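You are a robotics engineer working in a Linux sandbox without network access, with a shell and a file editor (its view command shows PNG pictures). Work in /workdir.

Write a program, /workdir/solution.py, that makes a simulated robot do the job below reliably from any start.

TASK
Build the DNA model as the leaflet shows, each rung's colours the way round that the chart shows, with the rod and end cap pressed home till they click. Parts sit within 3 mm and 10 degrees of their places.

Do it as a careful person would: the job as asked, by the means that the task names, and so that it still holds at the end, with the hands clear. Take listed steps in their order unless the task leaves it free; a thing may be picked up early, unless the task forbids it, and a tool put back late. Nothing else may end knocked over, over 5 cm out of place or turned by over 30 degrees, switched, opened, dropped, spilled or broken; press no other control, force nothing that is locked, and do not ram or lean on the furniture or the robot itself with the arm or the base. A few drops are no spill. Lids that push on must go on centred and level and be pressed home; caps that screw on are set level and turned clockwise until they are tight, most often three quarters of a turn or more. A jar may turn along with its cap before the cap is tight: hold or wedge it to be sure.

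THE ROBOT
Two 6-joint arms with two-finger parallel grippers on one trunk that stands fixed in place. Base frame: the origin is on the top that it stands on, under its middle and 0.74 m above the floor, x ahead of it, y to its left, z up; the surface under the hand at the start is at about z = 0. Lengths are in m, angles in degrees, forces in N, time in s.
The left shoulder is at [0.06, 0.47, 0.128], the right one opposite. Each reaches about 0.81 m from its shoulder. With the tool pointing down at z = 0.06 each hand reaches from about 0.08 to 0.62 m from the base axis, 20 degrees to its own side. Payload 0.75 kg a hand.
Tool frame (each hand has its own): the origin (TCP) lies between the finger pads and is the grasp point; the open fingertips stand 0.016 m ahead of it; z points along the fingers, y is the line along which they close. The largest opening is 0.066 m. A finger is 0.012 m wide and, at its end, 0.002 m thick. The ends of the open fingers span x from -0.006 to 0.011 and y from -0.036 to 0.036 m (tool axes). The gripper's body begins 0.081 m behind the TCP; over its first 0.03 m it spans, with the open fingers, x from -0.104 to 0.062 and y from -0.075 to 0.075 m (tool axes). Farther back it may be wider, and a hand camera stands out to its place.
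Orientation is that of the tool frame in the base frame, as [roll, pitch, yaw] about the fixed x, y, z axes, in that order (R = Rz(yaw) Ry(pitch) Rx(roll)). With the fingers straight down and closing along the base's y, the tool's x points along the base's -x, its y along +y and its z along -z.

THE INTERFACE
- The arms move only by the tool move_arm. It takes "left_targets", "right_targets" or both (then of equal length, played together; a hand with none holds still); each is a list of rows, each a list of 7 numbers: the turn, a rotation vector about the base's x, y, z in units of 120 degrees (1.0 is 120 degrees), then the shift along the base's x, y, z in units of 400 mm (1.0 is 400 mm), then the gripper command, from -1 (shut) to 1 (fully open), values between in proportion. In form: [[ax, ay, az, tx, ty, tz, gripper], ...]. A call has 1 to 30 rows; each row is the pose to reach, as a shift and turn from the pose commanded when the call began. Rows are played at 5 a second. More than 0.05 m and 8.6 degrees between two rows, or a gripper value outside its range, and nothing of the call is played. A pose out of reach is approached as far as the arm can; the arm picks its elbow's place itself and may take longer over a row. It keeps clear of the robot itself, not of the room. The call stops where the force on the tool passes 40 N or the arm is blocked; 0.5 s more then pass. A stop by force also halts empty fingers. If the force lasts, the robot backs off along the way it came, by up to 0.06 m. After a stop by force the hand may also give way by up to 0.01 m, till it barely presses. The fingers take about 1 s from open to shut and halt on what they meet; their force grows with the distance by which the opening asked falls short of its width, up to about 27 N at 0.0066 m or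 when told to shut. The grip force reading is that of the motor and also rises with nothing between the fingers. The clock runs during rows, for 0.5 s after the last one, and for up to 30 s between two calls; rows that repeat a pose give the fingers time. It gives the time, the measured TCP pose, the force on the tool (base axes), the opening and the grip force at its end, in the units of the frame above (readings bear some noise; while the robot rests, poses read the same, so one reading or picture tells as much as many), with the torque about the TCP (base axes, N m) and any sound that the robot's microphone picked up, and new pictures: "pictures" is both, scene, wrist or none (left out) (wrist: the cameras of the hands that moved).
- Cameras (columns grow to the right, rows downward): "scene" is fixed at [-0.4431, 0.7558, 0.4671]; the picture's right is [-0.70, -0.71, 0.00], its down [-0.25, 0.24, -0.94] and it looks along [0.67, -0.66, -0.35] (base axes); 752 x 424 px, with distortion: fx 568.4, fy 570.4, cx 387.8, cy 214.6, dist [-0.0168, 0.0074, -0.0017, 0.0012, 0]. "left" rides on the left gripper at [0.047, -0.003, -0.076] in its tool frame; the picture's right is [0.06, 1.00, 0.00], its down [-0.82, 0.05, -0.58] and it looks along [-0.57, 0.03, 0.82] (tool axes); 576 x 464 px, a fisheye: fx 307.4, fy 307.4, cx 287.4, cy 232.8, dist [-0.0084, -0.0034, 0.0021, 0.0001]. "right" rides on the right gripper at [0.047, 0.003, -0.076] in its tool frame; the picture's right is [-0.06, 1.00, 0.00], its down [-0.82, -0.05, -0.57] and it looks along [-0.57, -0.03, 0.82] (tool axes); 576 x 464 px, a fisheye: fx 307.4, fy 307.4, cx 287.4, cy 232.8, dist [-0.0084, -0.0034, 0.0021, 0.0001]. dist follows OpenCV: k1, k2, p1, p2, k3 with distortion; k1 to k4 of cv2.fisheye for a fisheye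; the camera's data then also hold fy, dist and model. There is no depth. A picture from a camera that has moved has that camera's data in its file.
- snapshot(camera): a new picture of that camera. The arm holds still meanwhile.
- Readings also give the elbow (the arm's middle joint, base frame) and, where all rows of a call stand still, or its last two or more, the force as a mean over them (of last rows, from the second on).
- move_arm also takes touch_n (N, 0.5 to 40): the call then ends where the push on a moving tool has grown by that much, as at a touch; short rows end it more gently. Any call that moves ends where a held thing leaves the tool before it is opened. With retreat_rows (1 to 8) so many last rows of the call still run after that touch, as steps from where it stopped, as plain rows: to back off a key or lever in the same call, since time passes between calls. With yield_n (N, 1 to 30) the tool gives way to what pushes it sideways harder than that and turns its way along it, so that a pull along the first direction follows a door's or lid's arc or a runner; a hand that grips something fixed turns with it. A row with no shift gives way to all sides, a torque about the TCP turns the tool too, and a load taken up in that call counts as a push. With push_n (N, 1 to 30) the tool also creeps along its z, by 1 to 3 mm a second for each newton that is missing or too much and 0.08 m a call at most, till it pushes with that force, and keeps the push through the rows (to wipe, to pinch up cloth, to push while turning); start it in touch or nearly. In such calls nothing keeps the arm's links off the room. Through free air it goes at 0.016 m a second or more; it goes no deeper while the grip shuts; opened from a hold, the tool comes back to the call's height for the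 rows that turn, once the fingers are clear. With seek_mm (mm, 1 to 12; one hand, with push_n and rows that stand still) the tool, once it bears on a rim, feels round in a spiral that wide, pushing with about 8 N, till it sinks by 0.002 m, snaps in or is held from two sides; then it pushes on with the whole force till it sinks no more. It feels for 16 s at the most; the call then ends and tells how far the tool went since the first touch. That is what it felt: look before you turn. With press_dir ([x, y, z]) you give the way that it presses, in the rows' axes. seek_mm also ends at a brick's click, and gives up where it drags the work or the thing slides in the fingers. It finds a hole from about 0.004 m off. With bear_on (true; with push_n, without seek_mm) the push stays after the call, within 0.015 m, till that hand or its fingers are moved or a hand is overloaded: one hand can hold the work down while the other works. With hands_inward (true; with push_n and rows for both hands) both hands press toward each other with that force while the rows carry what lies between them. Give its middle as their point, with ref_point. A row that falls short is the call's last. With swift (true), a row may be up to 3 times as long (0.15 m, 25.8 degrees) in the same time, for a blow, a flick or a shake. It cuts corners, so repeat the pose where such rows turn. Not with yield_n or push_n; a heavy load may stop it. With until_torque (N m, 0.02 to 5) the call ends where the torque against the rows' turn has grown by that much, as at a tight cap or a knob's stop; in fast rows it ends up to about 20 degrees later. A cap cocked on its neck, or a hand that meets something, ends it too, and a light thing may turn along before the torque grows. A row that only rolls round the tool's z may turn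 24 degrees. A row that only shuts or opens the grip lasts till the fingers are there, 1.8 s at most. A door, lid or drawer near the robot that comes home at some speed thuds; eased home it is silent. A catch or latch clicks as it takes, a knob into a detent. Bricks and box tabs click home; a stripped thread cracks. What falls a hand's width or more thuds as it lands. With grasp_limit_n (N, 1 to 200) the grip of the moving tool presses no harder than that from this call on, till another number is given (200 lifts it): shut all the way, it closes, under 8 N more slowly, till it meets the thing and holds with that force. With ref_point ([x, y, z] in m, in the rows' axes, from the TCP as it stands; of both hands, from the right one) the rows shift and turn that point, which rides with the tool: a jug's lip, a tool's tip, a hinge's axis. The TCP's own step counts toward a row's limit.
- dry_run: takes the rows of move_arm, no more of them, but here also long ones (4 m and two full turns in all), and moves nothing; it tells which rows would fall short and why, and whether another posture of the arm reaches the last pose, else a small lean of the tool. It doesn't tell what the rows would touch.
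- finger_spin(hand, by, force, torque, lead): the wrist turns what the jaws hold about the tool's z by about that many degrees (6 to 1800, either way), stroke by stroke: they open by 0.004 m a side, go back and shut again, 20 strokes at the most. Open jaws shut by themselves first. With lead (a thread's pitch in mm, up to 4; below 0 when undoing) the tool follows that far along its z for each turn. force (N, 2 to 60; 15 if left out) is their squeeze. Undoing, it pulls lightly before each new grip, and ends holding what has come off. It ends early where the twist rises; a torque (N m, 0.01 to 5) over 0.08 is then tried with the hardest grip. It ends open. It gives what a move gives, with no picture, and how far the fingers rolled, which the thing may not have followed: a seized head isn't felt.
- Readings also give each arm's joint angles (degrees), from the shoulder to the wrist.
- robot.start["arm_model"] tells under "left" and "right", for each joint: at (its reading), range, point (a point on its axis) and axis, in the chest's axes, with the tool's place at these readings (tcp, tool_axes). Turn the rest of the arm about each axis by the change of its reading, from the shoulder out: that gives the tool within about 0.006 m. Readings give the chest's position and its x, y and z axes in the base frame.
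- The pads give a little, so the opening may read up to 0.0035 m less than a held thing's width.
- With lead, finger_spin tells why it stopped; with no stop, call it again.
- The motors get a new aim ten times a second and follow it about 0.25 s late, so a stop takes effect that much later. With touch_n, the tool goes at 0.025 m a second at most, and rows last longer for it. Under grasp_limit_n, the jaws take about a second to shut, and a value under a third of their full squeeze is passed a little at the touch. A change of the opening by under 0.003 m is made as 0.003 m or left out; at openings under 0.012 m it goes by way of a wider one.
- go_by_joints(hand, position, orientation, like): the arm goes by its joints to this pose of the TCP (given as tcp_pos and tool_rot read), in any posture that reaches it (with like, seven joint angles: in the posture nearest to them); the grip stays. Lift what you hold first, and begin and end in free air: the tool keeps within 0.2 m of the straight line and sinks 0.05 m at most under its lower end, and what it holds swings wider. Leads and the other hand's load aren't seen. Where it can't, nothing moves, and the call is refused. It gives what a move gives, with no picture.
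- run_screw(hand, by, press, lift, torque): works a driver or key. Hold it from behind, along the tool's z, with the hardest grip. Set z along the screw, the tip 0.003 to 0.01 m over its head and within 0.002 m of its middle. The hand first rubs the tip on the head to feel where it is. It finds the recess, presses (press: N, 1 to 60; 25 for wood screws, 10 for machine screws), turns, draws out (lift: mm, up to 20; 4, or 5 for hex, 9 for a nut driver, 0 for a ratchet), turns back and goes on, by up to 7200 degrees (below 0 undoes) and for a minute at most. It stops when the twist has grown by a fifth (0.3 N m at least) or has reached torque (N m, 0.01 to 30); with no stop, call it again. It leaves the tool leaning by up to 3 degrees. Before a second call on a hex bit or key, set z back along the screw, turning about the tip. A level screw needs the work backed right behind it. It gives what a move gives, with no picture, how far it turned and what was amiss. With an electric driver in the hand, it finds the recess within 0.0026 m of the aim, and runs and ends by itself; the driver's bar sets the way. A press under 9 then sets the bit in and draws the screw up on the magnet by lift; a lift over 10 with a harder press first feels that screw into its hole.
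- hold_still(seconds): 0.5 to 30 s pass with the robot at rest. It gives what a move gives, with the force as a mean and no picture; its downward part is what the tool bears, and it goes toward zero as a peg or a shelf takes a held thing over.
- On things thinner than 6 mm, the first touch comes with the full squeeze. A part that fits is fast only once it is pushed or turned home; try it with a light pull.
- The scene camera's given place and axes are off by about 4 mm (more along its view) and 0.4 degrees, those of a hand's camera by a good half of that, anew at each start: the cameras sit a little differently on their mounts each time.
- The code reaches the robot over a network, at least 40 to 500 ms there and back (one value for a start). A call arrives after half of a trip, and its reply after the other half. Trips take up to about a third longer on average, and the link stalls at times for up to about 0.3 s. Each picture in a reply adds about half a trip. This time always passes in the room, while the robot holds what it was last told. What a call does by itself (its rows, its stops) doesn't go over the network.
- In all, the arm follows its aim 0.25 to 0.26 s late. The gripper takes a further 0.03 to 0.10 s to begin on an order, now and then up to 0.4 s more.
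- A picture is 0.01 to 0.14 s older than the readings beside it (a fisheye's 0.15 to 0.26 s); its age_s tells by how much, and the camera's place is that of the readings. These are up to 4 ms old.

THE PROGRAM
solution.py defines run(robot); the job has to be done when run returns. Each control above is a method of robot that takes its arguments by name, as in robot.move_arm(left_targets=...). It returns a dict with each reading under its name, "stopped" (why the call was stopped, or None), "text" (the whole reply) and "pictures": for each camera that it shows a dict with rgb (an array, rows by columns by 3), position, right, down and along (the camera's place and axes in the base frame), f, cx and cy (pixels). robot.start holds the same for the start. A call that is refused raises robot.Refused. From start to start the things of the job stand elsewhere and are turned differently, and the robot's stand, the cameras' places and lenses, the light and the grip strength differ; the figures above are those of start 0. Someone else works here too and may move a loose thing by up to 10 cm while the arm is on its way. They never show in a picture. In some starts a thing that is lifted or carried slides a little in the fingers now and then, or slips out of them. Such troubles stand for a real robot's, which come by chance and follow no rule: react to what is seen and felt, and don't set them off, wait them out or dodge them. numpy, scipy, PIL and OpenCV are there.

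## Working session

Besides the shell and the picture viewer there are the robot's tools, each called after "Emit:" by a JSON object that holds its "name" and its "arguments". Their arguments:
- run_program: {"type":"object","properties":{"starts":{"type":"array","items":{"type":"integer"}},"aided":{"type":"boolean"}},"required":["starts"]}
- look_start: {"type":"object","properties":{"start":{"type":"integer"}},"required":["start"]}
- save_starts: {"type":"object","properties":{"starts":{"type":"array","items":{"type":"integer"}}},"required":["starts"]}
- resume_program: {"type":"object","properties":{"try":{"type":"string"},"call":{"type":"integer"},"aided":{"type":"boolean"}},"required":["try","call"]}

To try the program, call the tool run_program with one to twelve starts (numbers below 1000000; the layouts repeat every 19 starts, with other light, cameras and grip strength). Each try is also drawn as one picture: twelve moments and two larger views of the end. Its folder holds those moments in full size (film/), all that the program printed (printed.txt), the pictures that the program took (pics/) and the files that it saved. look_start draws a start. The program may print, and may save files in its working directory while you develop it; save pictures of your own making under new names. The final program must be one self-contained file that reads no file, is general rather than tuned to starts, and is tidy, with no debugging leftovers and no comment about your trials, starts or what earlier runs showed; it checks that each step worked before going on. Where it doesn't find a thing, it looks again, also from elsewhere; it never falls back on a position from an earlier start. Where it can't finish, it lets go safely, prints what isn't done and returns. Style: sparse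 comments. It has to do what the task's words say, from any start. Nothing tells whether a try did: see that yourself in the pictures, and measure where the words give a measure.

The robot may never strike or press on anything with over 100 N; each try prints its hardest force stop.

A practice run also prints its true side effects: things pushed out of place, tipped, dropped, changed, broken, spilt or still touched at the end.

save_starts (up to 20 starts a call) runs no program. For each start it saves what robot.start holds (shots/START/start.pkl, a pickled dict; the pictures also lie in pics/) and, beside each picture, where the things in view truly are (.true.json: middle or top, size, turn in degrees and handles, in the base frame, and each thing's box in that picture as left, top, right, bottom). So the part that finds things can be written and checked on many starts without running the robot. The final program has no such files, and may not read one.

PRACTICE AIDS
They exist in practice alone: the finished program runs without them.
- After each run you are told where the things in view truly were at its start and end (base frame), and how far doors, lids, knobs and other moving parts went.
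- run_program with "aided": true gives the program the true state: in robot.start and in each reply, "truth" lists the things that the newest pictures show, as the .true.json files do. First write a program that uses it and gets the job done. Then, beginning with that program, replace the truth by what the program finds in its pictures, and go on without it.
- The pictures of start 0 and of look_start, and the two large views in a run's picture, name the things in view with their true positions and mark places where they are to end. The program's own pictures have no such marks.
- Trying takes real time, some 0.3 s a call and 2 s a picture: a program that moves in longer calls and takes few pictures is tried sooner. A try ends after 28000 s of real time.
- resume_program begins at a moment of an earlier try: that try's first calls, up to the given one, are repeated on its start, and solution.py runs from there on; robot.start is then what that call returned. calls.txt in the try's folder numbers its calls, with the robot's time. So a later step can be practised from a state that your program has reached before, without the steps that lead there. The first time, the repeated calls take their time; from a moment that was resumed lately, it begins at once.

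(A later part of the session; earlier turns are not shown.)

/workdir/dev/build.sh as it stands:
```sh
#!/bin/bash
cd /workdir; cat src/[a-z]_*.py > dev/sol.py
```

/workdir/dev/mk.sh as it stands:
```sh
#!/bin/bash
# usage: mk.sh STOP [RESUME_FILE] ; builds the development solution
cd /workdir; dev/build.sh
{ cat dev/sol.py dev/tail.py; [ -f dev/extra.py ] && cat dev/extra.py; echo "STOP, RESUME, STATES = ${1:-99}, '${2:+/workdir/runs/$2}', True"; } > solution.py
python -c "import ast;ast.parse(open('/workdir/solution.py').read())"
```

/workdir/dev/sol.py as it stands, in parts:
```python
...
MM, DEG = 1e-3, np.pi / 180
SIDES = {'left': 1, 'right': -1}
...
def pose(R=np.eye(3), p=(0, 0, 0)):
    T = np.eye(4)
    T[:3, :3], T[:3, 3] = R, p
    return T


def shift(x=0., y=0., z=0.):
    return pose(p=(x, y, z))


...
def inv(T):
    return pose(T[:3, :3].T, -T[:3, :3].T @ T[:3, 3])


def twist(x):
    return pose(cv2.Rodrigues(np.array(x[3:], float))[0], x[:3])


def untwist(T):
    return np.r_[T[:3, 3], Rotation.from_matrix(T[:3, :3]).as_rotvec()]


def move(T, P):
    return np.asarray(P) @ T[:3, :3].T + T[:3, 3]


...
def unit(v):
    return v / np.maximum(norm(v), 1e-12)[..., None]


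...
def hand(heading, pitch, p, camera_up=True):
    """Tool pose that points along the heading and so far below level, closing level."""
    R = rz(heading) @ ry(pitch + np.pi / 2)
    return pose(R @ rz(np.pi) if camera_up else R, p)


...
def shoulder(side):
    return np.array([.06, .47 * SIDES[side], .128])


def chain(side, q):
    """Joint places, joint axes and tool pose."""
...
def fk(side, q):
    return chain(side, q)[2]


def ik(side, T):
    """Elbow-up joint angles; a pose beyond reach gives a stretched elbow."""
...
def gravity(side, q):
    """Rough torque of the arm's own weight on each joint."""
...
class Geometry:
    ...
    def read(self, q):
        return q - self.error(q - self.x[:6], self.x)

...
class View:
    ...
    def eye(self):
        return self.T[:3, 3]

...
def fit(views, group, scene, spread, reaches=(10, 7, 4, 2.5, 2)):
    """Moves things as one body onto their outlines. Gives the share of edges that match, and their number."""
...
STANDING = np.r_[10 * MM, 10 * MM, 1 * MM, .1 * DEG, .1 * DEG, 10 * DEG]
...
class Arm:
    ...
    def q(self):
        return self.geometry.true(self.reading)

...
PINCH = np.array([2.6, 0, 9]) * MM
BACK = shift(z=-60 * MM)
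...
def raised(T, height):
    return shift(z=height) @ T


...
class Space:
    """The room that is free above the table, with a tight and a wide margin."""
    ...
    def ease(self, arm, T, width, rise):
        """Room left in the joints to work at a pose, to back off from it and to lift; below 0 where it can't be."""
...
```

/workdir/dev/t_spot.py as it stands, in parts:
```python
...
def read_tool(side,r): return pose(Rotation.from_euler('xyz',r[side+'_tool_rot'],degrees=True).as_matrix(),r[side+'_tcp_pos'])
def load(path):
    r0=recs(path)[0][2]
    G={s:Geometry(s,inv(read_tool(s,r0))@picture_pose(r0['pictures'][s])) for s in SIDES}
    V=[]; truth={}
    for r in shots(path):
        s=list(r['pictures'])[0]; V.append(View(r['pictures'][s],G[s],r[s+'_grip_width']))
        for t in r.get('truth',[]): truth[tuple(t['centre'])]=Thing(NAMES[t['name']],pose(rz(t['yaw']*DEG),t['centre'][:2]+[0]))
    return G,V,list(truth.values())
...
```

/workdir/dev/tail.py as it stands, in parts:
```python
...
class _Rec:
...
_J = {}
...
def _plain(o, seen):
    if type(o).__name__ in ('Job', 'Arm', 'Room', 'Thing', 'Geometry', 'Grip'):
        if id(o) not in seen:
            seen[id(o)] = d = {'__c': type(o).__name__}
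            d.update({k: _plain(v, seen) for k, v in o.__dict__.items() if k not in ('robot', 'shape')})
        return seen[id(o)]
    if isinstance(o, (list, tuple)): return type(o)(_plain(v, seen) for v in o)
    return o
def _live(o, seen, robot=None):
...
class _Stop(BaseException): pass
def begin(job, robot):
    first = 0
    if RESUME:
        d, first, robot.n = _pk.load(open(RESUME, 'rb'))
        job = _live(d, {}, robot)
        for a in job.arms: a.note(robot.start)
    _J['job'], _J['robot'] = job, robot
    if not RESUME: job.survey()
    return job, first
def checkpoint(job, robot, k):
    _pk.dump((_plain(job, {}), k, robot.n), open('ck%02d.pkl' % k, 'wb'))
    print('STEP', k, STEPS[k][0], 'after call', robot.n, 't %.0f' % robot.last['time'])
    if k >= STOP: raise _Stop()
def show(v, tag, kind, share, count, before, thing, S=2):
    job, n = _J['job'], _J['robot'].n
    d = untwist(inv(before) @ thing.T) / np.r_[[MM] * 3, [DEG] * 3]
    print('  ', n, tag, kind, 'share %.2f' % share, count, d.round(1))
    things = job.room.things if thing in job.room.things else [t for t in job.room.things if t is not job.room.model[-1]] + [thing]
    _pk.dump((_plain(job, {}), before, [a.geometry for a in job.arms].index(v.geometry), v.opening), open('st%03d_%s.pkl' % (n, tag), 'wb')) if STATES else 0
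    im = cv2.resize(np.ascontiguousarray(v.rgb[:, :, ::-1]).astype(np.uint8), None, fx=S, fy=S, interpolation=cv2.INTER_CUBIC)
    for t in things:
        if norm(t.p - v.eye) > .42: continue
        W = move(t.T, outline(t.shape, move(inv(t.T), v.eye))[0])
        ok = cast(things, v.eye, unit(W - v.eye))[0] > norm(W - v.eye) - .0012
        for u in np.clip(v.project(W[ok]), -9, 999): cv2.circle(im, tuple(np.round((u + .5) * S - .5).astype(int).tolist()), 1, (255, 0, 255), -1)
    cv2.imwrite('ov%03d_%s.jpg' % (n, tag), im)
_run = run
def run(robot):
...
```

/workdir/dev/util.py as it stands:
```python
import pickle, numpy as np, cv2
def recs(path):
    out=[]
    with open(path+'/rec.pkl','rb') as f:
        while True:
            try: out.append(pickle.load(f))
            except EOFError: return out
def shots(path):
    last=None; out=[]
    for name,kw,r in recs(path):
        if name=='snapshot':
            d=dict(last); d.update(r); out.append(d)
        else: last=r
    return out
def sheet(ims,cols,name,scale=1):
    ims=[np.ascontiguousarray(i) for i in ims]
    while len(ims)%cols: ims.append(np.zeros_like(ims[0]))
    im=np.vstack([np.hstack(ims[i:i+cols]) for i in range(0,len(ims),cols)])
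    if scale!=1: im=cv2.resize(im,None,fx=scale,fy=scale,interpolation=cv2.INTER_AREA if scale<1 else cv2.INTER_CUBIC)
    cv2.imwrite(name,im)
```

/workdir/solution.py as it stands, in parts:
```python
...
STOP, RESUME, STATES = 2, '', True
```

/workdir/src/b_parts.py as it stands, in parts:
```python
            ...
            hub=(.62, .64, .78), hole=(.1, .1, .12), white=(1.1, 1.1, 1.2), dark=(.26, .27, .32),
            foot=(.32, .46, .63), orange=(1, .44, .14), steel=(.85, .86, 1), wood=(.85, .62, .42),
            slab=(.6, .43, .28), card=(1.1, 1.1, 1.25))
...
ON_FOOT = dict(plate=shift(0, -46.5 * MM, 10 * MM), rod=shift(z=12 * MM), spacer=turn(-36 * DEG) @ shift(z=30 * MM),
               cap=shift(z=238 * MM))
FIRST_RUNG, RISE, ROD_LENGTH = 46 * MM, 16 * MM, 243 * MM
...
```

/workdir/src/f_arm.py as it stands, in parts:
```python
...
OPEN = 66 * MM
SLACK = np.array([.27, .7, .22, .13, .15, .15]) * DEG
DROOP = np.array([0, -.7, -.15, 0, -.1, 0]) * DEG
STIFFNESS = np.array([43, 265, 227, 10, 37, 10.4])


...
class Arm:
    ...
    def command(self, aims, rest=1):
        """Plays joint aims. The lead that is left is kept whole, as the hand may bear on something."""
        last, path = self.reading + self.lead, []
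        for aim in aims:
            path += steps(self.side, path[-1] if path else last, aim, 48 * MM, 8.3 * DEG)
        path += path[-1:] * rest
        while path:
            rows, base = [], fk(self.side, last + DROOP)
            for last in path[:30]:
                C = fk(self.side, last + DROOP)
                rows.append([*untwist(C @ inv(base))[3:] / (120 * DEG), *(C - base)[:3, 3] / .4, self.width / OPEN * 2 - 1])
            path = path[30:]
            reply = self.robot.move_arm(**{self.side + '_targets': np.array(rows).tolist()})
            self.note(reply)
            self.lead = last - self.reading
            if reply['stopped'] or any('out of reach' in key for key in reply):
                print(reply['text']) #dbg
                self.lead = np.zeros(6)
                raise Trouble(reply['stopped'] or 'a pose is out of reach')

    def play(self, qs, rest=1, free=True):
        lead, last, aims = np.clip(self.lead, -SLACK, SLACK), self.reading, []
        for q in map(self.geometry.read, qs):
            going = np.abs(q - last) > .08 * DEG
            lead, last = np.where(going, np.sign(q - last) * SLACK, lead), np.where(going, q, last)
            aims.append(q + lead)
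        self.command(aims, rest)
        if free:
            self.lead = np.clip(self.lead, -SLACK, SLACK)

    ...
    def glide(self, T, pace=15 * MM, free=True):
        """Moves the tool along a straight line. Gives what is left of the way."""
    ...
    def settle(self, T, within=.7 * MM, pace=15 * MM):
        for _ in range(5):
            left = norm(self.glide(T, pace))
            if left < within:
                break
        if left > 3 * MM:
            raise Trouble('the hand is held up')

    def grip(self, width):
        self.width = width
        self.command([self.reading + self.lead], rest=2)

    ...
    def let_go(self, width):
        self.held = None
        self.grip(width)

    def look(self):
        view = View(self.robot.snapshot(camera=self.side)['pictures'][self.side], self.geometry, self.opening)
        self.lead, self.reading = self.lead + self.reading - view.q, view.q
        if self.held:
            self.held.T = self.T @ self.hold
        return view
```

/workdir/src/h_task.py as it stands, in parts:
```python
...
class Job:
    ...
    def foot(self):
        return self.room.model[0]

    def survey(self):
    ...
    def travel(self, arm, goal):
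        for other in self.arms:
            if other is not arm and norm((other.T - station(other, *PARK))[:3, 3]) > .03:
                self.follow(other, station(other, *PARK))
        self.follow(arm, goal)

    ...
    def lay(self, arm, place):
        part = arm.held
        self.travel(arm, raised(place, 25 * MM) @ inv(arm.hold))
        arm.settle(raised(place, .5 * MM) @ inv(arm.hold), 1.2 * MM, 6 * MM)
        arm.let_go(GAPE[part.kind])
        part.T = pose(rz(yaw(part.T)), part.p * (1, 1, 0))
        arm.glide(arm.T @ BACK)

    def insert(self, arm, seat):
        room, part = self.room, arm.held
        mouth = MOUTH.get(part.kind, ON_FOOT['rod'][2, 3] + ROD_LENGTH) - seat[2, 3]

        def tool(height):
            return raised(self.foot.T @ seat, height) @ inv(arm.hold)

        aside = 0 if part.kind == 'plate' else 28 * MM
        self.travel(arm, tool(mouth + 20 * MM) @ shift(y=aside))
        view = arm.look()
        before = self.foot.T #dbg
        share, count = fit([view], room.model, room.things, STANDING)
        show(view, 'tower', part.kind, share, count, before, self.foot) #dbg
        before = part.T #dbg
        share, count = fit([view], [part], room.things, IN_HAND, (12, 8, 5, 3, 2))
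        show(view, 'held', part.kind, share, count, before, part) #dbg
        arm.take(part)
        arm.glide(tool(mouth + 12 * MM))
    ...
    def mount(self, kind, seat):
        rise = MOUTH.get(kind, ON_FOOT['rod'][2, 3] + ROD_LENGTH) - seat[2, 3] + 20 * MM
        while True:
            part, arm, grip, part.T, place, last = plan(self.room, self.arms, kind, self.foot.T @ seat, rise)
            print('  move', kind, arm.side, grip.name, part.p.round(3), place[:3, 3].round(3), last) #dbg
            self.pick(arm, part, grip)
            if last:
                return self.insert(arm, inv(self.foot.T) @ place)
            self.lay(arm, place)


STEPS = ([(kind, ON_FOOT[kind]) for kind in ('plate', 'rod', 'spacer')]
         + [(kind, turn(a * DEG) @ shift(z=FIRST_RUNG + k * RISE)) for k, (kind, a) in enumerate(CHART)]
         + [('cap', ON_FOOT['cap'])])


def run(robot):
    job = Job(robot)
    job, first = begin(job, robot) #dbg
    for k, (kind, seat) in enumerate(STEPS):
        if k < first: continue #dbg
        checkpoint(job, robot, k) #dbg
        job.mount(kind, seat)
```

View /workdir/runs/008_start2/film.png

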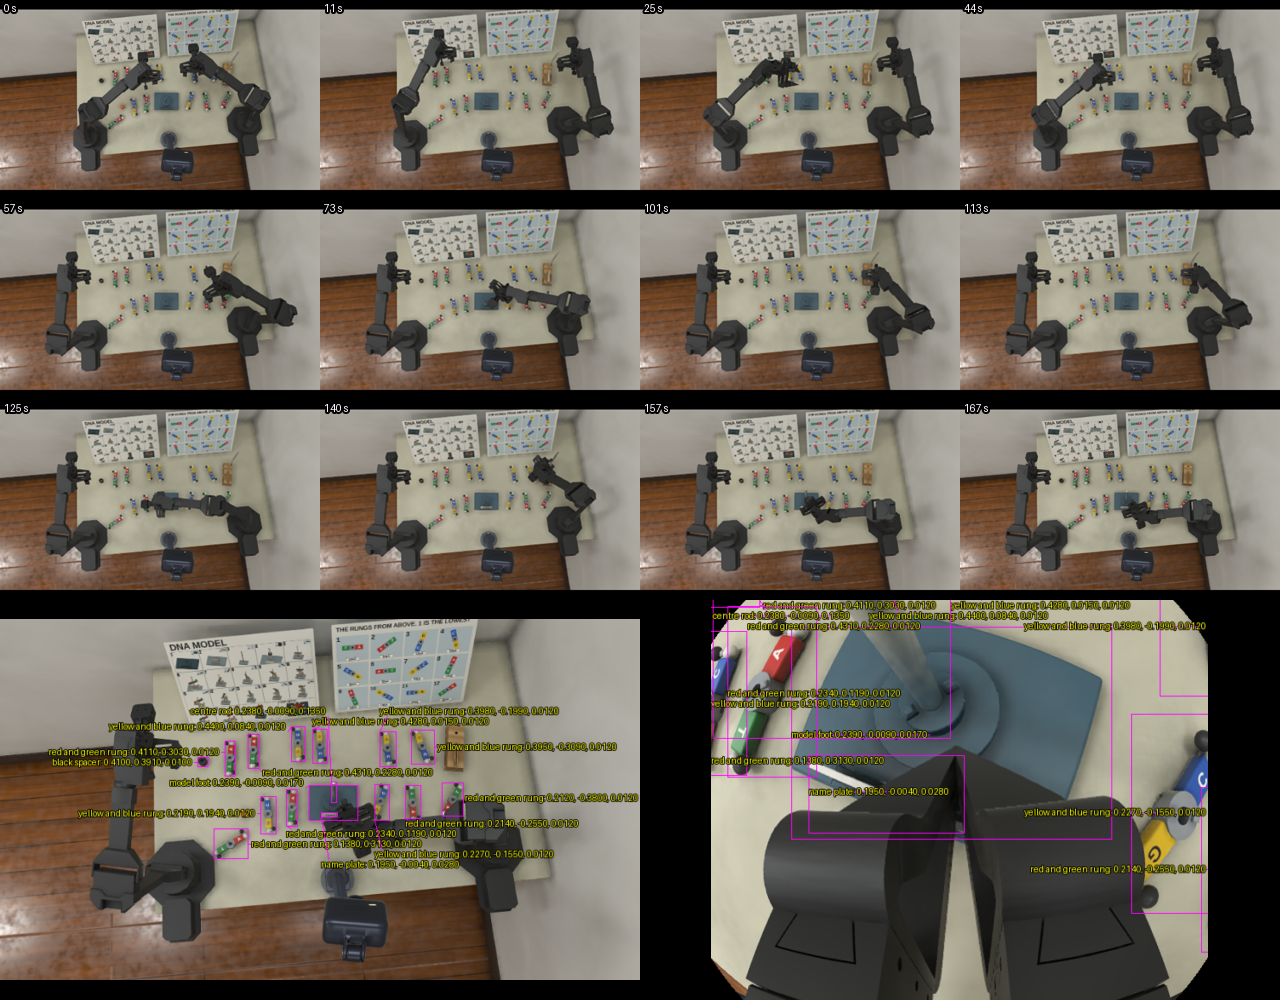

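```bash
cd /workdir/dev; cat > t_dyn.py <<'E'
from util import *; from sol import *
from t_spot import read_tool
import sys
from scipy.optimize import least_squares
np.set_printoptions(precision=2,suppress=True,linewidth=220)
def series(path,side):
    R=recs(path); r0=R[0][2]; T0=read_tool(side,r0); Rm=np.eye(3); d=np.zeros(3); out=[]
    for n,(name,kw,r) in enumerate(R):
        if name=='move_arm' and side+'_targets' in kw:
            if r['stopped']: break
            rows=np.array(kw[side+'_targets']); row=rows[-1]
            prev=[(Rotation.from_rotvec(x[:3]*120*DEG).as_matrix()@Rm,d+x[3:6]*.4) for x in rows]
            Rm,d=prev[-1]
            T=read_tool(side,r); q=ik(side,T); pl,ax,_=chain(side,q)
            J=np.c_[np.cross(ax,T[:3,3]-pl),ax]
            tau=-J@np.r_[r.get(side+'_mean force',r[side+'_wrist_force']),r[side+'_moment']]
            out.append(dict(n=n,R=Rm,d=d,q=q,tau=tau,rows=prev,g=gravity(side,q),t=r['time']))
    return T0,out
def leads(side,T0,S,x):
    C0=T0@twist(x)
    return np.array([ik(side,pose(s['R']@C0[:3,:3],C0[:3,3]+s['d']))-s['q'] for s in S])
if __name__=='__main__':
    side=sys.argv[2]; T0,S=series('../runs/'+sys.argv[1],side)
    tau=np.array([s['tau'] for s in S]); g=np.array([s['g'] for s in S])
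    def res(p): return ((leads(side,T0,S,p[:6])-tau*p[6:12]-g*p[12:18])/DEG).ravel()
    p=least_squares(lambda p:np.r_[res(p),p[12:]*.01],np.zeros(18),loss='soft_l1',f_scale=.05).x
    print('x0',p[:3]/MM,p[3:6]/DEG,'K',1/p[6:12],'grav deg/Nm',p[12:18]/DEG,'res',res(p).reshape(-1,6).std(0))
    L=leads(side,T0,S,p[:6]); q=np.array([s['q'] for s in S]); dq=np.diff(q,axis=0,prepend=q[:1])
    for s,l,t,d in zip(S,L,tau,dq): print(s['n'],len(s['rows']),'dq',np.clip(d/DEG,-9,9),'e',l/DEG,'tau',t,'g',s['g'][1:5])
E
python t_dyn.py 008_start2 right
```

```text
x0 [ 0.2  -0.75 -7.95] [-0.91 -0.8   0.02] K [  112.69   252.75   200.03    59.54 -1009.41    22.46] grav deg/Nm [ 0.   -0.11 -0.19 -0.72 -0.56  0.26] res [0.23 0.52 0.25 0.23 0.21 0.28]
2 5 dq [0. 0. 0. 0. 0. 0.] e [-0.17 -1.12 -0.21  0.    0.21 -0.05] tau [0.28 0.02 1.35 0.17 0.98 0.02] g [4.1  3.33 0.06 0.04]
4 7 dq [-9.   -9.    9.    0.15 -1.33 -9.  ] e [-0.32 -0.77 -0.08 -0.14 -0.22 -0.23] tau [-0.24 -0.16  1.18 -0.2   0.79 -0.07] g [2.52 3.37 0.01 0.09]
28 4 dq [-3.54  9.   -9.   -0.07  0.38 -3.76] e [-0.16 -0.11 -1.19 -0.24  0.14  0.09] tau [-0.19 -0.44 -1.49 -0.12 -0.78 -0.02] g [4.49 3.37 0.01 0.07]
30 8 dq [ 9.    9.   -9.   -0.6   6.62  9.  ] e [ 0.01 -0.35 -0.9  -0.08 -0.13  0.31] tau [ 0.28 -0.54 -1.7   0.12 -1.4   0.01] g [6.3  3.21 0.05 0.06]
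32 5 dq [ 9.   -9.    9.    4.41 -4.5   9.  ] e [ 0.06 -1.16 -0.49  0.22  0.19  0.51] tau [0.04 0.2  1.44 0.02 0.95 0.05] g [5.05 3.31 0.02 0.02]
34 9 dq [-9.   -9.    9.   -2.41  3.83 -9.  ] e [-0.15 -0.42 -0.09 -0.03  0.09 -0.04] tau [-0.09 -0.05  1.1  -0.17  0.66 -0.05] g [1.66 3.28 0.   0.04]
36 7 dq [ 9.    9.   -6.63  5.4  -1.68  9.  ] e [ 0.4  -0.04 -0.98  0.07 -0.14  0.39] tau [ 0.14 -0.04 -1.13  0.25 -0.65  0.04] g [ 2.99  3.32 -0.02 -0.03]
38 9 dq [ 2.65  9.   -9.   -3.57 -9.   -9.  ] e [ 0.26 -0.14 -1.34  0.02 -0.14 -0.51] tau [ 0.01 -0.22 -1.54 -0.04 -1.18 -0.07] g [ 5.42  3.68 -0.05  0.28]
40 22 dq [-9.    3.26  1.32  9.   -9.    9.  ] e [-0.36 -0.38 -0.14  0.64 -0.18  0.09] tau [-0.07  0.65  0.57 -0.11  0.11  0.04] g [ 5.71  3.65 -0.26  0.2 ]
42 5 dq [-0.58  3.25  9.    9.   -9.   -9.  ] e [-0.21 -0.35 -0.03  0.41 -0.43 -0.04] tau [ 0.26  0.72  0.85 -0.12  0.24  0.04] g [ 5.82  3.46 -0.26  0.1 ]
44 30 dq [ 9.   -4.25  5.13 -9.   -1.54 -9.  ] e [ 0.24 -1.41 -0.28 -0.23 -0.09 -0.21] tau [-0.27  0.17  1.73 -0.02  1.01 -0.08] g [5.45 3.49 0.05 0.24]
45 11 dq [ 6.07 -1.42  0.77 -9.    0.77 -9.  ] e [ 0.04 -1.52 -0.03 -0.1  -0.36 -0.25] tau [ 0.1  -0.2   0.94  0.17  0.65 -0.06] g [5.27 3.44 0.21 0.13]
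47 5 dq [ 1.39 -5.76 -9.    1.86  9.   -9.  ] e [ 0.38 -1.25 -1.14 -0.41 -0.16 -0.17] tau [-0.01 -0.4  -0.49 -0.09 -0.15 -0.01] g [4.93 3.67 0.26 0.19]
49 30 dq [-9.  9. -9.  9.  9.  9.] e [-0.31 -0.07 -1.58  0.16  0.44  0.44] tau [ 0.05 -0.58 -1.78  0.08 -1.22  0.04] g [5.8  3.28 0.06 0.02]
50 11 dq [-9.   -9.    9.   -0.44 -3.62 -9.  ] e [-0.32 -0.93  0.16 -0.27 -0.26 -0.52] tau [-0.04  0.17  1.08 -0.06  0.49 -0.04] g [2.61 3.37 0.02 0.08]
51 25 dq [ 6.87  2.07  9.   -9.   -9.   -9.  ] e [ 0.12 -0.07 -0.23  0.13 -0.12 -0.93] tau [ 0.09  0.55  0.85  0.01  0.16 -0.07] g [2.62 3.17 0.06 0.05]
52 2 dq [-0.02 -0.68 -0.    0.37  1.2  -1.05] e [ 0.17 -0.8  -0.99  0.17  0.01 -0.38] tau [ 0.2  -0.73 -0.68  0.04  0.04 -0.03] g [2.56 3.18 0.06 0.04]
54 4 dq [-1.3   7.06  2.3  -1.19 -9.    0.68] e [-0.39 -0.15 -0.01  0.01 -0.4   0.29] tau [-0.17  0.46  0.38 -0.06 -0.04  0.01] g [3.   2.91 0.05 0.05]
55 4 dq [-0.66  2.67  1.25 -0.3  -3.75  0.83] e [-0.2  -0.26  0.03 -0.25 -0.18  0.57] tau [-0.2   0.38  0.28 -0.04 -0.03  0.04] g [3.13 2.76 0.04 0.04]
56 2 dq [-0.05 -0.77  0.33 -0.3  -0.1   0.62] e [ 0.39 -0.9  -0.26 -0.14  0.22  0.23] tau [ 0.05 -0.08  0.95  0.11  0.61 -0.  ] g [3.08 2.79 0.05 0.05]
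57 2 dq [ 0.35  0.73 -0.07  0.46  0.52 -0.45] e [ 0.29 -0.23 -0.63 -0.34  0.01  0.34] tau [-0.25 -0.16 -0.8  -0.23 -0.35 -0.05] g [3.11 2.75 0.04 0.04]
58 2 dq [-0.17 -0.66 -0.01 -0.47 -0.16  0.13] e [-0.08 -0.95 -0.85 -0.23 -0.15  0.52] tau [-0.08 -0.64 -0.46 -0.03 -0.    0.03] g [3.08 2.78 0.05 0.05]
59 2 dq [ 0.1   0.5  -0.08 -0.24 -0.32  0.73] e [-0.11 -0.07 -0.99  0.27  0.14 -0.22] tau [ 0.05 -0.07 -1.13 -0.03 -0.69  0.02] g [3.11 2.77 0.05 0.04]
60 3 dq [-0.08  0.21 -0.16  0.56  0.29 -0.42] e [-0.02 -0.28 -0.82 -0.28 -0.16  0.19] tau [ 0.06 -0.21 -1.12 -0.09 -0.54 -0.03] g [3.13 2.76 0.04 0.04]
61 9 dq [ 0.07 -4.66 -3.59  1.7   7.7  -2.11] e [-0.09 -0.96 -1.09 -0.01  0.27 -0.06] tau [-0.18 -0.78 -0.95 -0.15 -0.16 -0.01] g [2.94 3.04 0.05 0.05]
62 3 dq [-0.01 -3.13 -3.8   0.94  6.83 -1.49] e [-0.08 -0.91 -1.06  0.07 -0.1   0.09] tau [ 0.1  -0.72 -0.46  0.02  0.15 -0.03] g [2.81 3.23 0.05 0.05]
63 16 dq [ 9.    9.   -9.    5.36  9.    9.  ] e [-0.27 -0.46 -1.15  0.06  0.35  0.49] tau [ 0.15 -0.32 -1.72  0.02 -1.41  0.03] g [ 8.06  3.29  0.04 -0.12]
64 2 dq [-0.47  0.02  0.19  0.43 -0.83  0.8 ] e [-0.34 -1.89 -0.03 -0.07 -0.02  0.32] tau [0.2  0.22 1.47 0.16 1.24 0.04] g [ 8.06  3.29  0.04 -0.11]
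66 2 dq [ 0.01 -0.08  1.23 -0.43 -1.61  0.06] e [ 0.17 -2.15  0.02  0.   -0.12 -0.11] tau [0.06 0.49 2.04 0.08 1.6  0.05] g [ 8.05  3.28  0.04 -0.11]
67 2 dq [-0.01  0.02  0.71  0.21 -1.01 -0.02] e [ 0.24 -2.15  0.01  0.05 -0.13 -0.35] tau [-0.19 -0.04  1.79  0.    1.67 -0.07] g [ 8.05  3.28  0.04 -0.11]
68 2 dq [ 0.   -0.29  0.51  0.08 -0.53 -0.54] e [ 0.3  -1.84 -0.55 -0.04  0.4  -0.05] tau [-0.07  0.25  1.86  0.04  1.58 -0.07] g [ 8.03  3.28  0.04 -0.1 ]
70 6 dq [ 0.14  0.49  1.2  -0.34 -1.53  0.04] e [ 0.23 -0.35 -0.42  0.06  0.14  0.29] tau [ 0.14  0.92  0.53  0.06 -0.06  0.  ] g [ 8.04  3.26  0.04 -0.1 ]
71 4 dq [-0.    0.43 -0.1   0.1  -0.32  0.03] e [ 0.16 -0.56 -0.39  0.22 -0.14  0.29] tau [ 0.09  0.79  0.09  0.14 -0.38  0.03] g [ 8.06  3.25  0.04 -0.1 ]
72 3 dq [ 0.    0.09  0.06  0.09 -0.04  0.02] e [ 0.16 -0.65 -0.45  0.14 -0.1   0.28] tau [ 0.18 -0.02 -0.88  0.09 -0.8   0.04] g [ 8.06  3.25  0.04 -0.11]
73 6 dq [ 0.36  2.24 -9.    0.1   9.   -0.14] e [ 0.22 -0.34 -1.49  0.02  0.4  -0.18] tau [ 0.2  -0.99 -2.2  -0.   -1.73 -0.06] g [ 8.27  3.34  0.04 -0.11]
75 14 dq [-9. -9.  9. -9. -9. -9.] e [-0.28 -1.37 -0.12 -0.62 -0.14 -0.41] tau [-0.87  0.02  1.56  0.24  0.93 -0.08] g [ 4.4   2.95  0.36 -0.19]
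76 2 dq [-0.06  0.28  1.18 -2.05 -0.91  1.01] e [-0.17 -0.29 -0.06 -0.53  0.07  0.35] tau [-0.24  0.52  0.35  0.02 -0.17  0.03] g [ 4.39  2.91  0.36 -0.2 ]
78 5 dq [-5.73  3.73  2.9  -4.12 -7.72  2.46] e [-0.18 -0.08 -0.25 -0.4   0.22  0.45] tau [-0.44  0.41  0.49  0.14  0.05  0.07] g [ 4.57  2.72  0.34 -0.22]
79 4 dq [-1.83  1.57  0.67 -1.6  -2.37  1.21] e [-0.2  -0.07 -0.27 -0.32  0.34  0.13] tau [-0.4   0.57  0.63  0.13  0.01  0.01] g [ 4.65  2.65  0.33 -0.22]
80 2 dq [ 0.14  0.08  0.04  0.11  0.38 -0.  ] e [ 0.2  -0.13 -0.75 -0.14  0.36 -0.21] tau [ 0.25  0.3  -0.14  0.08 -0.24  0.01] g [ 4.65  2.64  0.33 -0.23]
81 2 dq [ 0.03  0.04 -0.08  0.19  0.28 -0.03] e [ 0.18 -0.22 -0.95 -0.15  0.11 -0.52] tau [ 0.62 -0.16 -0.99 -0.22 -0.49 -0.02] g [ 4.65  2.64  0.33 -0.23]
82 2 dq [ 0.02 -0.18 -0.26  0.11 -0.03 -0.69] e [ 0.14 -1.37 -0.92 -0.26 -0.16 -0.13] tau [-0.06 -0.96 -0.58 -0.39  0.31 -0.06] g [ 4.65  2.66  0.33 -0.22]
83 2 dq [-0.02 -0.05 -0.06 -0.   -0.42 -0.04] e [ 0.13 -1.24 -0.81 -0.51  0.04  0.29] tau [-0.07 -0.9  -0.58 -0.32  0.2  -0.01] g [ 4.65  2.67  0.33 -0.22]
84 3 dq [ 0.05 -0.11  0.04 -0.1   0.03  0.29] e [ 0.08 -1.13 -0.85 -0.42  0.01 -0.01] tau [ 0.21 -0.26 -0.43 -0.14 -0.09  0.01] g [ 4.65  2.67  0.33 -0.22]
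85 9 dq [ 0.02 -3.9  -2.72  2.45  4.07 -5.8 ] e [ 0.06 -1.5  -1.03 -0.08  0.06 -0.21] tau [-0.11 -1.11 -0.72 -0.39  0.33 -0.05] g [ 4.5   2.9   0.36 -0.18]
86 13 dq [ 9.    6.79 -9.   -2.47 -9.   -9.  ] e [ 0.07 -0.32 -1.02 -0.37 -0.13  0.17] tau [ 0.49 -0.36 -1.71 -0.45 -0.83 -0.04] g [ 5.48  3.23  0.31 -0.02]
87 2 dq [ 0.06  0.05 -0.38 -0.4   0.24  0.6 ] e [ 0.33 -0.31 -1.05 -0.35  0.29  0.25] tau [-0.03 -0.09 -0.71 -0.19 -0.32  0.03] g [ 5.49  3.24  0.31 -0.03]
89 3 dq [ 2.45  4.49 -5.31  2.28  2.91 -0.57] e [ 0.22 -0.34 -1.21  0.02  0.16 -0.52] tau [ 0.55 -0.61 -1.6  -0.38 -0.69 -0.  ] g [ 5.9   3.23  0.32 -0.03]
90 2 dq [-0.02  0.65  0.13 -0.67 -0.55  0.63] e [-0.29 -0.49 -0.54 -0.08 -0.21 -0.26] tau [ 0.62  0.78  0.09  0.12 -0.34 -0.03] g [ 5.94  3.21  0.31 -0.03]
91 2 dq [-0.03  0.   -0.04  0.42  0.04 -0.19] e [-0.35 -1.86 -0.34 -0.24 -0.44 -0.11] tau [-0.35 -1.14 -0.59 -0.23  0.2   0.03] g [ 5.94  3.21  0.31 -0.03]
92 2 dq [-0.07 -0.28  0.22 -0.51 -0.72  0.06] e [-0.33 -1.74 -0.32  0.    0.04 -0.03] tau [-0.45 -0.45  1.08  0.22  0.77  0.02] g [ 5.92  3.22  0.31 -0.03]
93 2 dq [-0.05  0.08 -0.03  0.38  0.49  0.09] e [-0.27 -0.46 -0.24 -0.13  0.04 -0.02] tau [-0.17  0.46  0.25  0.1   0.03  0.05] g [ 5.92  3.21  0.31 -0.03]
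95 6 dq [-0.15  1.25  0.65 -1.77 -1.27  1.77] e [-0.14 -0.5   0.19 -0.24 -0.29  0.62] tau [ 0.05  1.09  1.32  0.46  0.19 -0.  ] g [ 5.98  3.16  0.31 -0.05]
96 5 dq [-0.08  0.65  0.98 -1.36 -1.22  2.09] e [ 0.48 -0.39 -0.2   0.09  0.16  0.05] tau [ 0.12  1.21  1.02  0.41 -0.05  0.04] g [ 5.99  3.11  0.3  -0.06]
98 4 dq [ 0.01  0.01  0.01 -0.01  0.    0.03] e [ 0.2  -0.78 -0.24 -0.16  0.04  0.44] tau [ 0.28  0.3   0.66  0.31  0.2  -0.  ] g [ 5.99  3.11  0.3  -0.06]
99 4 dq [ 0.03  0.24 -0.03  1.01  0.17  0.34] e [ 0.18 -0.04  0.29  0.87 -0.24  0.13] tau [ 0.34  4.09  2.79  1.13 -0.38  0.07] g [ 6.    3.1   0.3  -0.05]
100 4 dq [-0.28 -0.19 -0.03  0.96 -0.24 -0.  ] e [ 0.47  0.45  0.57  1.83 -0.1   0.15] tau [ 0.81  5.94  4.66  1.87 -0.22  0.07] g [ 5.99  3.11  0.29 -0.05]
101 4 dq [-0.14 -0.12 -0.15  1.15  0.07 -0.05] e [ 0.62  0.87  0.98  2.6  -0.28  0.22] tau [ 1.47  7.53  6.19  2.57 -0.13  0.16] g [ 5.99  3.11  0.29 -0.04]
102 4 dq [-0.36 -0.09 -0.06  1.64 -0.52  0.08] e [0.99 1.27 1.29 2.87 0.13 0.17] tau [1.8  8.43 7.48 2.94 0.13 0.21] g [ 5.98  3.12  0.28 -0.02]
103 4 dq [ 0.01  0.47  0.08  2.92 -0.44 -0.07] e [0.99 1.2  1.54 2.5  0.44 0.27] tau [1.28 7.97 8.26 2.93 1.09 0.12] g [ 6.    3.09  0.26 -0.01]
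```

```bash
cd /workdir/dev; cat > t_dyn2.py <<'E'
from t_dyn import *
import glob
allr=[]
for path in sorted(glob.glob('../runs/00[78]_start*')):
  for side in SIDES:
    T0,S=series(path,side)
    q=np.array([s['q'] for s in S]); g=np.array([s['g'] for s in S]); dq=np.diff(q,axis=0,prepend=q[:1])
    W=(np.abs(dq)>1.5*DEG)*1.; D=np.sign(dq); 
    def model(p): return p[6:12]*g+D*(p[12:18]+p[18:24]*np.abs(g))
    def res(p): return ((leads(side,T0,S,p[:6])/DEG-model(p))*W).ravel()
    pr=np.r_[[0]*6,0,-.16,-.2,0,0,0,[0]*6,0,.1,0,0,0,0]; w=np.r_[[0]*6,9,.3,.3,.3,.3,9,[.01]*6,9,.3,9,9,9,9]
    p=least_squares(lambda p:np.r_[res(p),(p-pr)*w],pr*1.,loss='soft_l1',f_scale=.15).x
    r=res(p).reshape(-1,6)
    print(path[8:],side[0],'x0',(p[:3]/MM).round(1),'grav',p[7:11],'slack',p[12:18],p[19].round(3),'res',np.sqrt((r**2).sum(0)/W.sum(0)))
E
python t_dyn2.py
```

```text
007_start1 l x0 [  1.2   2.4 -10.7] grav [-0.2  -0.16 -0.77  0.28] slack [0.35 0.03 0.54 0.16 0.06 0.38] 0.13 res [0.27 0.25 0.52 0.11 0.26 0.31]
007_start1 r x0 [ 0.5 -1.4 -8.8] grav [-0.16 -0.18 -0.64 -0.65] slack [ 0.2   0.56  0.33 -0.02 -0.15  0.48] -0.035 res [0.25 0.33 0.46 0.21 0.32 0.22]
007_start13 l x0 [  0.8   1.6 -10.6] grav [-0.18 -0.18 -0.47  0.33] slack [ 0.32 -0.08  0.49  0.2  -0.03  0.31] 0.145 res [0.16 0.14 0.33 0.14 0.19 0.21]
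007_start13 r x0 [ 0.2 -0.4 -8.1] grav [-0.17 -0.19 -0.79 -0.35] slack [ 0.25  0.22  0.34  0.03 -0.02  0.22] 0.077 res [0.15 0.12 0.3  0.14 0.12 0.22]
007_start15 l x0 [ 0.9  0.7 -9.2] grav [-0.14 -0.22 -0.67 -0.22] slack [0.18 0.17 0.45 0.08 0.01 0.35] 0.074 res [0.26 0.2  0.37 0.16 0.22 0.26]
007_start15 r x0 [ 1.4 -1.3 -6.1] grav [-0.21 -0.08 -0.73 -0.73] slack [0.33 0.32 0.22 0.21 0.08 0.16] 0.015 res [0.28 0.32 0.33 0.14 0.28 0.27]
007_start18 l x0 [  1.2   1.8 -10.8] grav [-0.18 -0.17 -0.67 -0.24] slack [0.26 0.04 0.48 0.05 0.06 0.35] 0.102 res [0.15 0.15 0.38 0.12 0.23 0.2 ]
007_start18 r x0 [ 1.2 -0.6 -7.7] grav [-0.18 -0.16 -0.14 -0.07] slack [0.32 0.67 0.52 0.19 0.01 0.3 ] -0.022 res [0.16 0.25 0.35 0.14 0.18 0.17]
007_start2 l x0 [ 1.6  1.8 -8.7] grav [-0.17 -0.16 -0.11 -0.17] slack [0.26 0.35 0.44 0.12 0.03 0.28] 0.041 res [0.13 0.11 0.25 0.15 0.15 0.21]
007_start2 r x0 [ 0.9  0.  -7.3] grav [-0.15 -0.15 -0.21 -0.67] slack [0.22 0.18 0.31 0.13 0.01 0.29] 0.064 res [0.13 0.28 0.2  0.14 0.26 0.13]
007_start5 l x0 [  0.7   1.1 -10. ] grav [-0.17 -0.24 -0.17  0.16] slack [ 0.31  0.08  0.44  0.14 -0.02  0.26] 0.085 res [0.24 0.14 0.43 0.09 0.3  0.18]
007_start5 r x0 [ 0.3 -0.5 -7.9] grav [-0.16 -0.17 -0.51 -0.95] slack [0.27 0.36 0.39 0.18 0.14 0.35] 0.027 res [0.22 0.39 0.46 0.16 0.24 0.23]
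007_start8 l x0 [  0.1   2.3 -12.3] grav [-0.16 -0.27 -0.25  0.9 ] slack [ 0.36 -0.06  0.72  0.08  0.21  0.5 ] 0.131 res [0.28 0.24 0.45 0.22 0.27 0.21]
007_start8 r x0 [ 1.3 -0.9 -5. ] grav [-0.2  -0.09 -0.74 -0.88] slack [0.32 0.36 0.23 0.16 0.07 0.18] 0.031 res [0.3  0.16 0.4  0.14 0.12 0.35]
007_start9 l x0 [  0.8   0.4 -10. ] grav [-0.13 -0.24 -0.42 -0.47] slack [0.29 0.04 0.41 0.16 0.07 0.28] 0.089 res [0.15 0.12 0.26 0.17 0.15 0.21]
007_start9 r x0 [ 0.2  0.2 -7.9] grav [-0.11 -0.27 -0.93 -0.38] slack [0.29 0.37 0.39 0.3  0.18 0.28] 0.029 res [0.25 0.35 0.54 0.13 0.32 0.21]
008_start2 l x0 [ 1.5  2.  -9.1] grav [-0.19 -0.15 -0.21 -0.32] slack [0.25 0.34 0.45 0.16 0.1  0.32] 0.044 res [0.13 0.12 0.16 0.14 0.11 0.2 ]
008_start2 r x0 [ 0.5 -1.  -7.9] grav [-0.17 -0.17 -0.53 -0.52] slack [0.21 0.17 0.48 0.15 0.11 0.32] 0.084 res [0.15 0.11 0.17 0.82 0.17 0.25]
```

View /workdir/runs/008_start2/ov088_held.jpg

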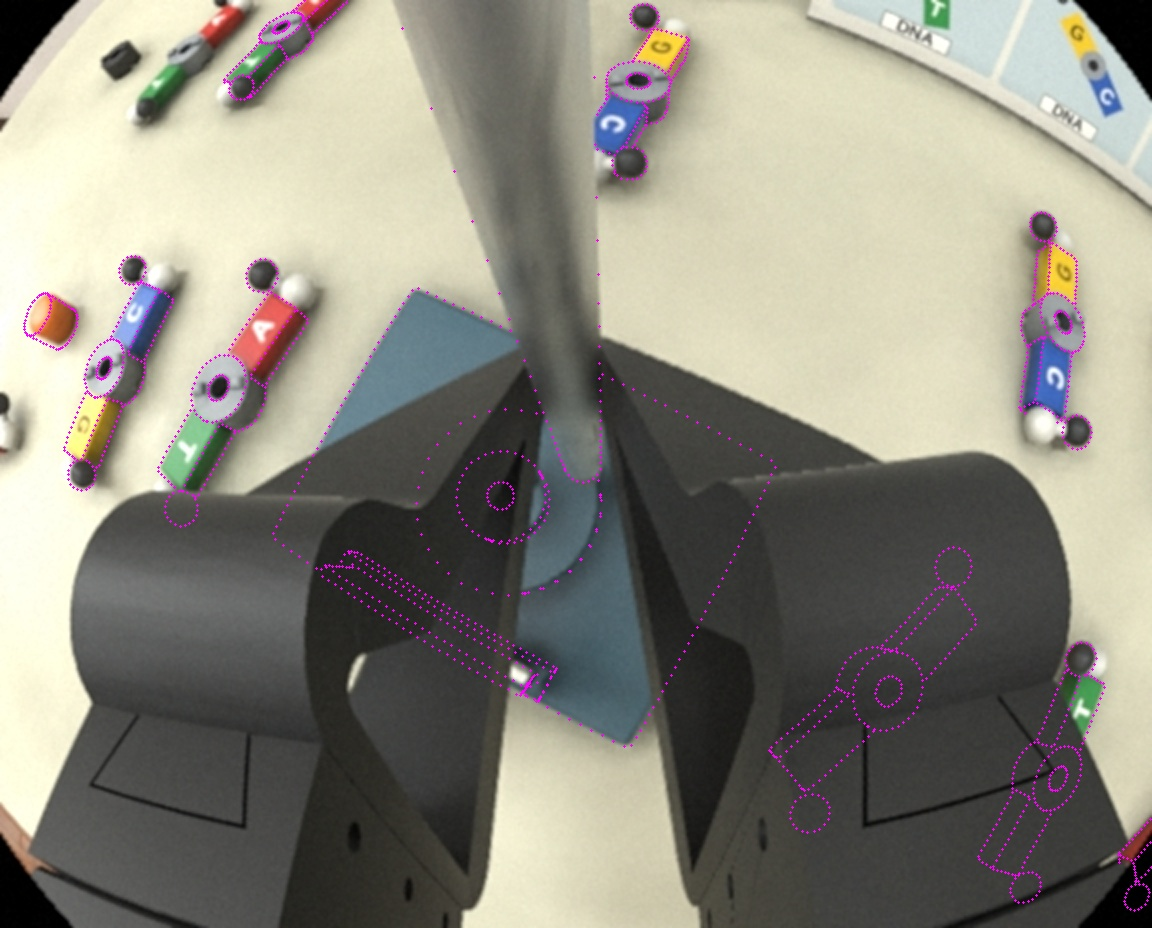

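```bash
cd /workdir; python - <<'E'
p='src/f_arm.py'; s=open(p).read()
s=s.replace('''SLACK = np.array([.27, .7, .22, .13, .15, .15]) * DEG
DROOP = np.array([0, -.7, -.15, 0, -.1, 0]) * DEG
STIFFNESS = np.array([43, 265, 227, 10, 37, 10.4])
''','''STIFFNESS = np.array([110, 240, 240, 50, 50, 20])


def slack(side, q):
    """How far friction lets each joint trail its command."""
    return np.array([.27, .2 + .085 * abs(gravity(side, q)[1]), .33, .13, .1, .2]) * DEG


def borne(side, q):
    """The commanded pose that holds the joints at q against their own weight."""
    return fk(side, q - np.array([0, .17, .17, .45, .45, 0]) * DEG * gravity(side, q))
''')
s=s.replace("fk(self.side, last + DROOP)","borne(self.side, last)")
s=s.replace('''        lead, last, aims = np.clip(self.lead, -SLACK, SLACK), self.reading, []
''','''        lead, last, aims = self.lead, self.reading, []
''')
s=s.replace('''            going = np.abs(q - last) > .08 * DEG
            lead, last = np.where(going, np.sign(q - last) * SLACK, lead), np.where(going, q, last)
''','''            going, most = np.abs(q - last) > .08 * DEG, slack(self.side, q)
            lead, last = np.where(going, np.sign(q - last) * most, np.clip(lead, -most, most)), np.where(going, q, last)
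''')
s=s.replace("np.clip(self.lead, -SLACK, SLACK)","np.clip(self.lead, -most, most)")
s=s.replace('''    def grip(self, width):''','''    def press(self, point, limit, give):
        """Pushes straight down with a point of the tool, ever harder, till a click or till it has sunk too far."""
        start, trim = self.T, np.zeros(6)
        for force in np.arange(3, limit + 1, 3):
            sunk = move(start, point)[2] - move(self.T, point)[2]
            if sunk > give:
                break
            q = ik(self.side, shift(z=-sunk) @ start)
            places, axes, T = chain(self.side, q)
            torque = -force * np.cross(axes, move(T, point) - places)[:, 2]
            trim += .7 * (q - self.q)
            friction = np.clip(2 * torque, -1, 1) * slack(self.side, q)
            self.command([self.geometry.read(q) + trim + friction + torque / STIFFNESS])
            print('   press', force, ((move(self.T, point) - move(start, point)) / MM).round(1), (untwist(self.T @ inv(start))[3:] / DEG).round(1), np.round(self.force, 1), 'lead', (self.lead / DEG).round(2), 'tq', torque.round(1), self.clicked) #dbg
            if self.clicked:
                break
        clicked = self.clicked
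        self.command([self.reading])
        return clicked

    def grip(self, width):''')
open(p,'w').write(s)
p='src/b_parts.py'; s=open(p).read()
s=s.replace("steel=(.85, .86, 1)","steel=(.75, .77, .9)")
open(p,'w').write(s)
p='src/h_task.py'; s=open(p).read()
s=s.replace('''        aside = 0 if part.kind == 'plate' else 28 * MM
        self.travel(arm, tool(mouth + 20 * MM) @ shift(y=aside))
''','''        over = tool(mouth + 20 * MM)
        self.travel(arm, shift(*-.06 * unit(over[:3, 2] * (1, 1, 0))) @ over @ shift(y=.02) if part.kind == 'rod' else over @ shift(y=.028))
''')
open(p,'w').write(s)
E
cat > dev/extra.py <<'E'
def press_test(job, arm, tool):
    arm.glide(tool(2 * MM), 3 * MM, free=False)
    c = arm.press(PINCH, 24, 5 * MM)
    print('clicked', c)
    arm.look()
    part = arm.held
    arm.let_go(OPEN)
    arm.glide(arm.T @ BACK)
    part.T = job.foot.T @ ON_FOOT['rod']; job.room.model.append(part)
    v = arm.look(); show(v, 'rod', 'rod', *fit([v], job.room.model, job.room.things, STANDING), part.T, part)
    print([t for t in arm.robot.truth if 'rod' in t['name']])
    top = move(part.T, (0, 0, ROD_LENGTH))
    rad = np.arctan2(*(top - shoulder(arm.side))[1::-1])
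    best = max(((Space(job.room, [part]).ease(arm, hand(rad + a * DEG, p * DEG, top), OPEN, .04) + p * DEG, a, p) for a in (0, 20, -20, 40, -40) for p in (80, 70, 60, 50) if Space(job.room, [part]).ease(arm, hand(rad + a * DEG, p * DEG, top), OPEN, .04) > 5 * DEG))
    print(best); _, a, p = best
    tip = np.array([-2.7, 0, 16]) * MM
    T = hand(rad + a * DEG, p * DEG, top) @ shift(*-tip)
    job.travel(arm, shift(*-.02 * unit(T[:3, 2] * (1, 1, 0))) @ raised(T, .02))
    v = arm.look(); b = job.foot.T; show(v, 'tower', 'rod', *fit([v], job.room.model, job.room.things, STANDING), b, job.foot)
    print([t for t in arm.robot.truth if 'rod' in t['name']])
    top = move(part.T, (0, 0, ROD_LENGTH))
    T = hand(rad + a * DEG, p * DEG, top) @ shift(*-tip)
    arm.grip(0)
    arm.glide(raised(T, .015)); arm.settle(raised(T, .008)); arm.look()
    arm.glide(raised(T, -.003), 3 * MM, free=False); arm.look()
    print('clicked', arm.press(tip, 33, 8 * MM)); arm.look()
    arm.glide(raised(arm.T, .03)); arm.look()
    print([t for t in arm.robot.truth if 'rod' in t['name']])
    raise _Stop()
E
dev/mk.sh 2 008_start2/ck01.pkl
```

```text
(no output)
```

Emit:
{"name": "resume_program", "arguments": {"try": "008_start2", "call": 74, "aided": true}}

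```text
start 2: the program ran to its end; ended at 128 s after 0 calls; force stops 0; side effects: none; picture: runs/009_start2/film.png
truly, at the start (base frame, m): model foot middle [0.239, -0.009, 0.017], turned -96.0 degrees; black spacer middle [0.41, 0.391, 0.01], turned 177.0 degrees; red and green rung middle [0.214, -0.255, 0.012], turned 176.0 degrees; red and green rung middle [0.411, 0.303, 0.012], turned -8.0 degrees; yellow and blue rung middle [0.219, 0.194, 0.012], turned 179.0 degrees; yellow and blue rung middle [0.44, 0.084, 0.012], turned 177.0 degrees; yellow and blue rung middle [0.395, -0.309, 0.012], turned 12.0 degrees; red and green rung middle [0.234, 0.119, 0.012], turned -10.0 degrees; yellow and blue rung middle [0.428, 0.015, 0.012], turned -2.0 degrees; red and green rung middle [0.138, 0.313, 0.012], turned -64.0 degrees; red and green rung middle [0.431, 0.228, 0.012], turned -7.0 degrees; yellow and blue rung middle [0.227, -0.155, 0.012], turned 151.0 degrees; yellow and blue rung middle [0.398, -0.199, 0.012], turned -1.0 degrees; red and green rung middle [0.212, -0.38, 0.012], turned 142.0 degrees; name plate middle [0.351, -0.408, 0.043], turned -11.0 degrees; centre rod middle [0.423, -0.421, 0.13], turned -101.0 degrees
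truly, at the end (base frame, m): model foot middle [0.239, -0.009, 0.017], turned -96.0 degrees; black spacer middle [0.41, 0.391, 0.01], turned 177.0 degrees; red and green rung middle [0.214, -0.255, 0.012], turned 176.0 degrees; red and green rung middle [0.411, 0.303, 0.012], turned -8.0 degrees; yellow and blue rung middle [0.219, 0.194, 0.012], turned 179.0 degrees; yellow and blue rung middle [0.44, 0.084, 0.012], turned 177.0 degrees; yellow and blue rung middle [0.395, -0.309, 0.012], turned 12.0 degrees; red and green rung middle [0.234, 0.119, 0.012], turned -10.0 degrees; yellow and blue rung middle [0.428, 0.015, 0.012], turned -2.0 degrees; red and green rung middle [0.138, 0.313, 0.012], turned -64.0 degrees; red and green rung middle [0.431, 0.228, 0.012], turned -7.0 degrees; yellow and blue rung middle [0.227, -0.155, 0.012], turned 151.0 degrees; yellow and blue rung middle [0.398, -0.199, 0.012], turned -1.0 degrees; red and green rung middle [0.212, -0.38, 0.012], turned 142.0 degrees; name plate middle [0.195, -0.004, 0.028], turned -96.0 degrees; centre rod middle [0.423, -0.421, 0.13], turned -101.0 degrees
Traceback (most recent call last):
  File "solution.py", line 1372, in run
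    try: _run(_Rec(robot))
         ~~~~^^^^^^^^^^^^^
  File "solution.py", line 1297, in run
    job = Job(robot)
  File "solution.py", line 1165, in __init__
    self.arms, self.room = [Arm(robot, side) for side in SIDES], Room()
                            ~~~^^^^^^^^^^^^^
  File "solution.py", line 833, in __init__
    mount = inv(self.tool_reading(robot.start)) @ picture_pose(robot.start['pictures'][side])
                                                               ~~~~~~~~~~~~~~~~~~~~~~~^^^^^^
KeyError: 'left'
```

```bash
cd /workdir; python - <<'E'
p='src/h_task.py'; s=open(p).read()
i=s.index('def run(robot):')
s=s[:i]+'''def run(robot):
    Job(robot).build()
'''
s=s.replace('''            self.lay(arm, place)

''','''            self.lay(arm, place)

    def build(self):
        if not self.room.model: #dbg
            self.survey()
        for kind, seat in STEPS[len(self.room.model) - 1:]:
            checkpoint(self) #dbg
            self.mount(kind, seat)

''')
open(p,'w').write(s)
p='dev/tail.py'; s=open(p).read()
a=s.index('def begin('); b=s.index('def show(')
s=s[:a]+'''def checkpoint(job):
    robot, k = _J['robot'], len(job.room.model) - 1
    _pk.dump((_plain(job, {}), k, robot.n), open('ck%02d.pkl' % k, 'wb'))
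    print('STEP', k, STEPS[k][0], 'after call', robot.n, 't %.0f' % robot.last['time'])
    if k >= STOP: raise _Stop()
'''+s[b:s.index('_run = run')]+'''def run(robot):
    robot = _Rec(robot)
    try:
        if RESUME:
            d, _, robot.n = _pk.load(open(RESUME, 'rb'))
            job = _live(d, {}, robot)
        else: job = Job(robot)
        _J['job'], _J['robot'] = job, robot
        job.build()
    except _Stop: pass
    except Exception: print(_tb.format_exc()[-900:])
    print('.' * 1400)
'''
s=s.replace("    print('.' * 1400)\n","")
open(p,'w').write(s)
E
dev/mk.sh 2 008_start2/ck01.pkl
```

```text
(no output)
```

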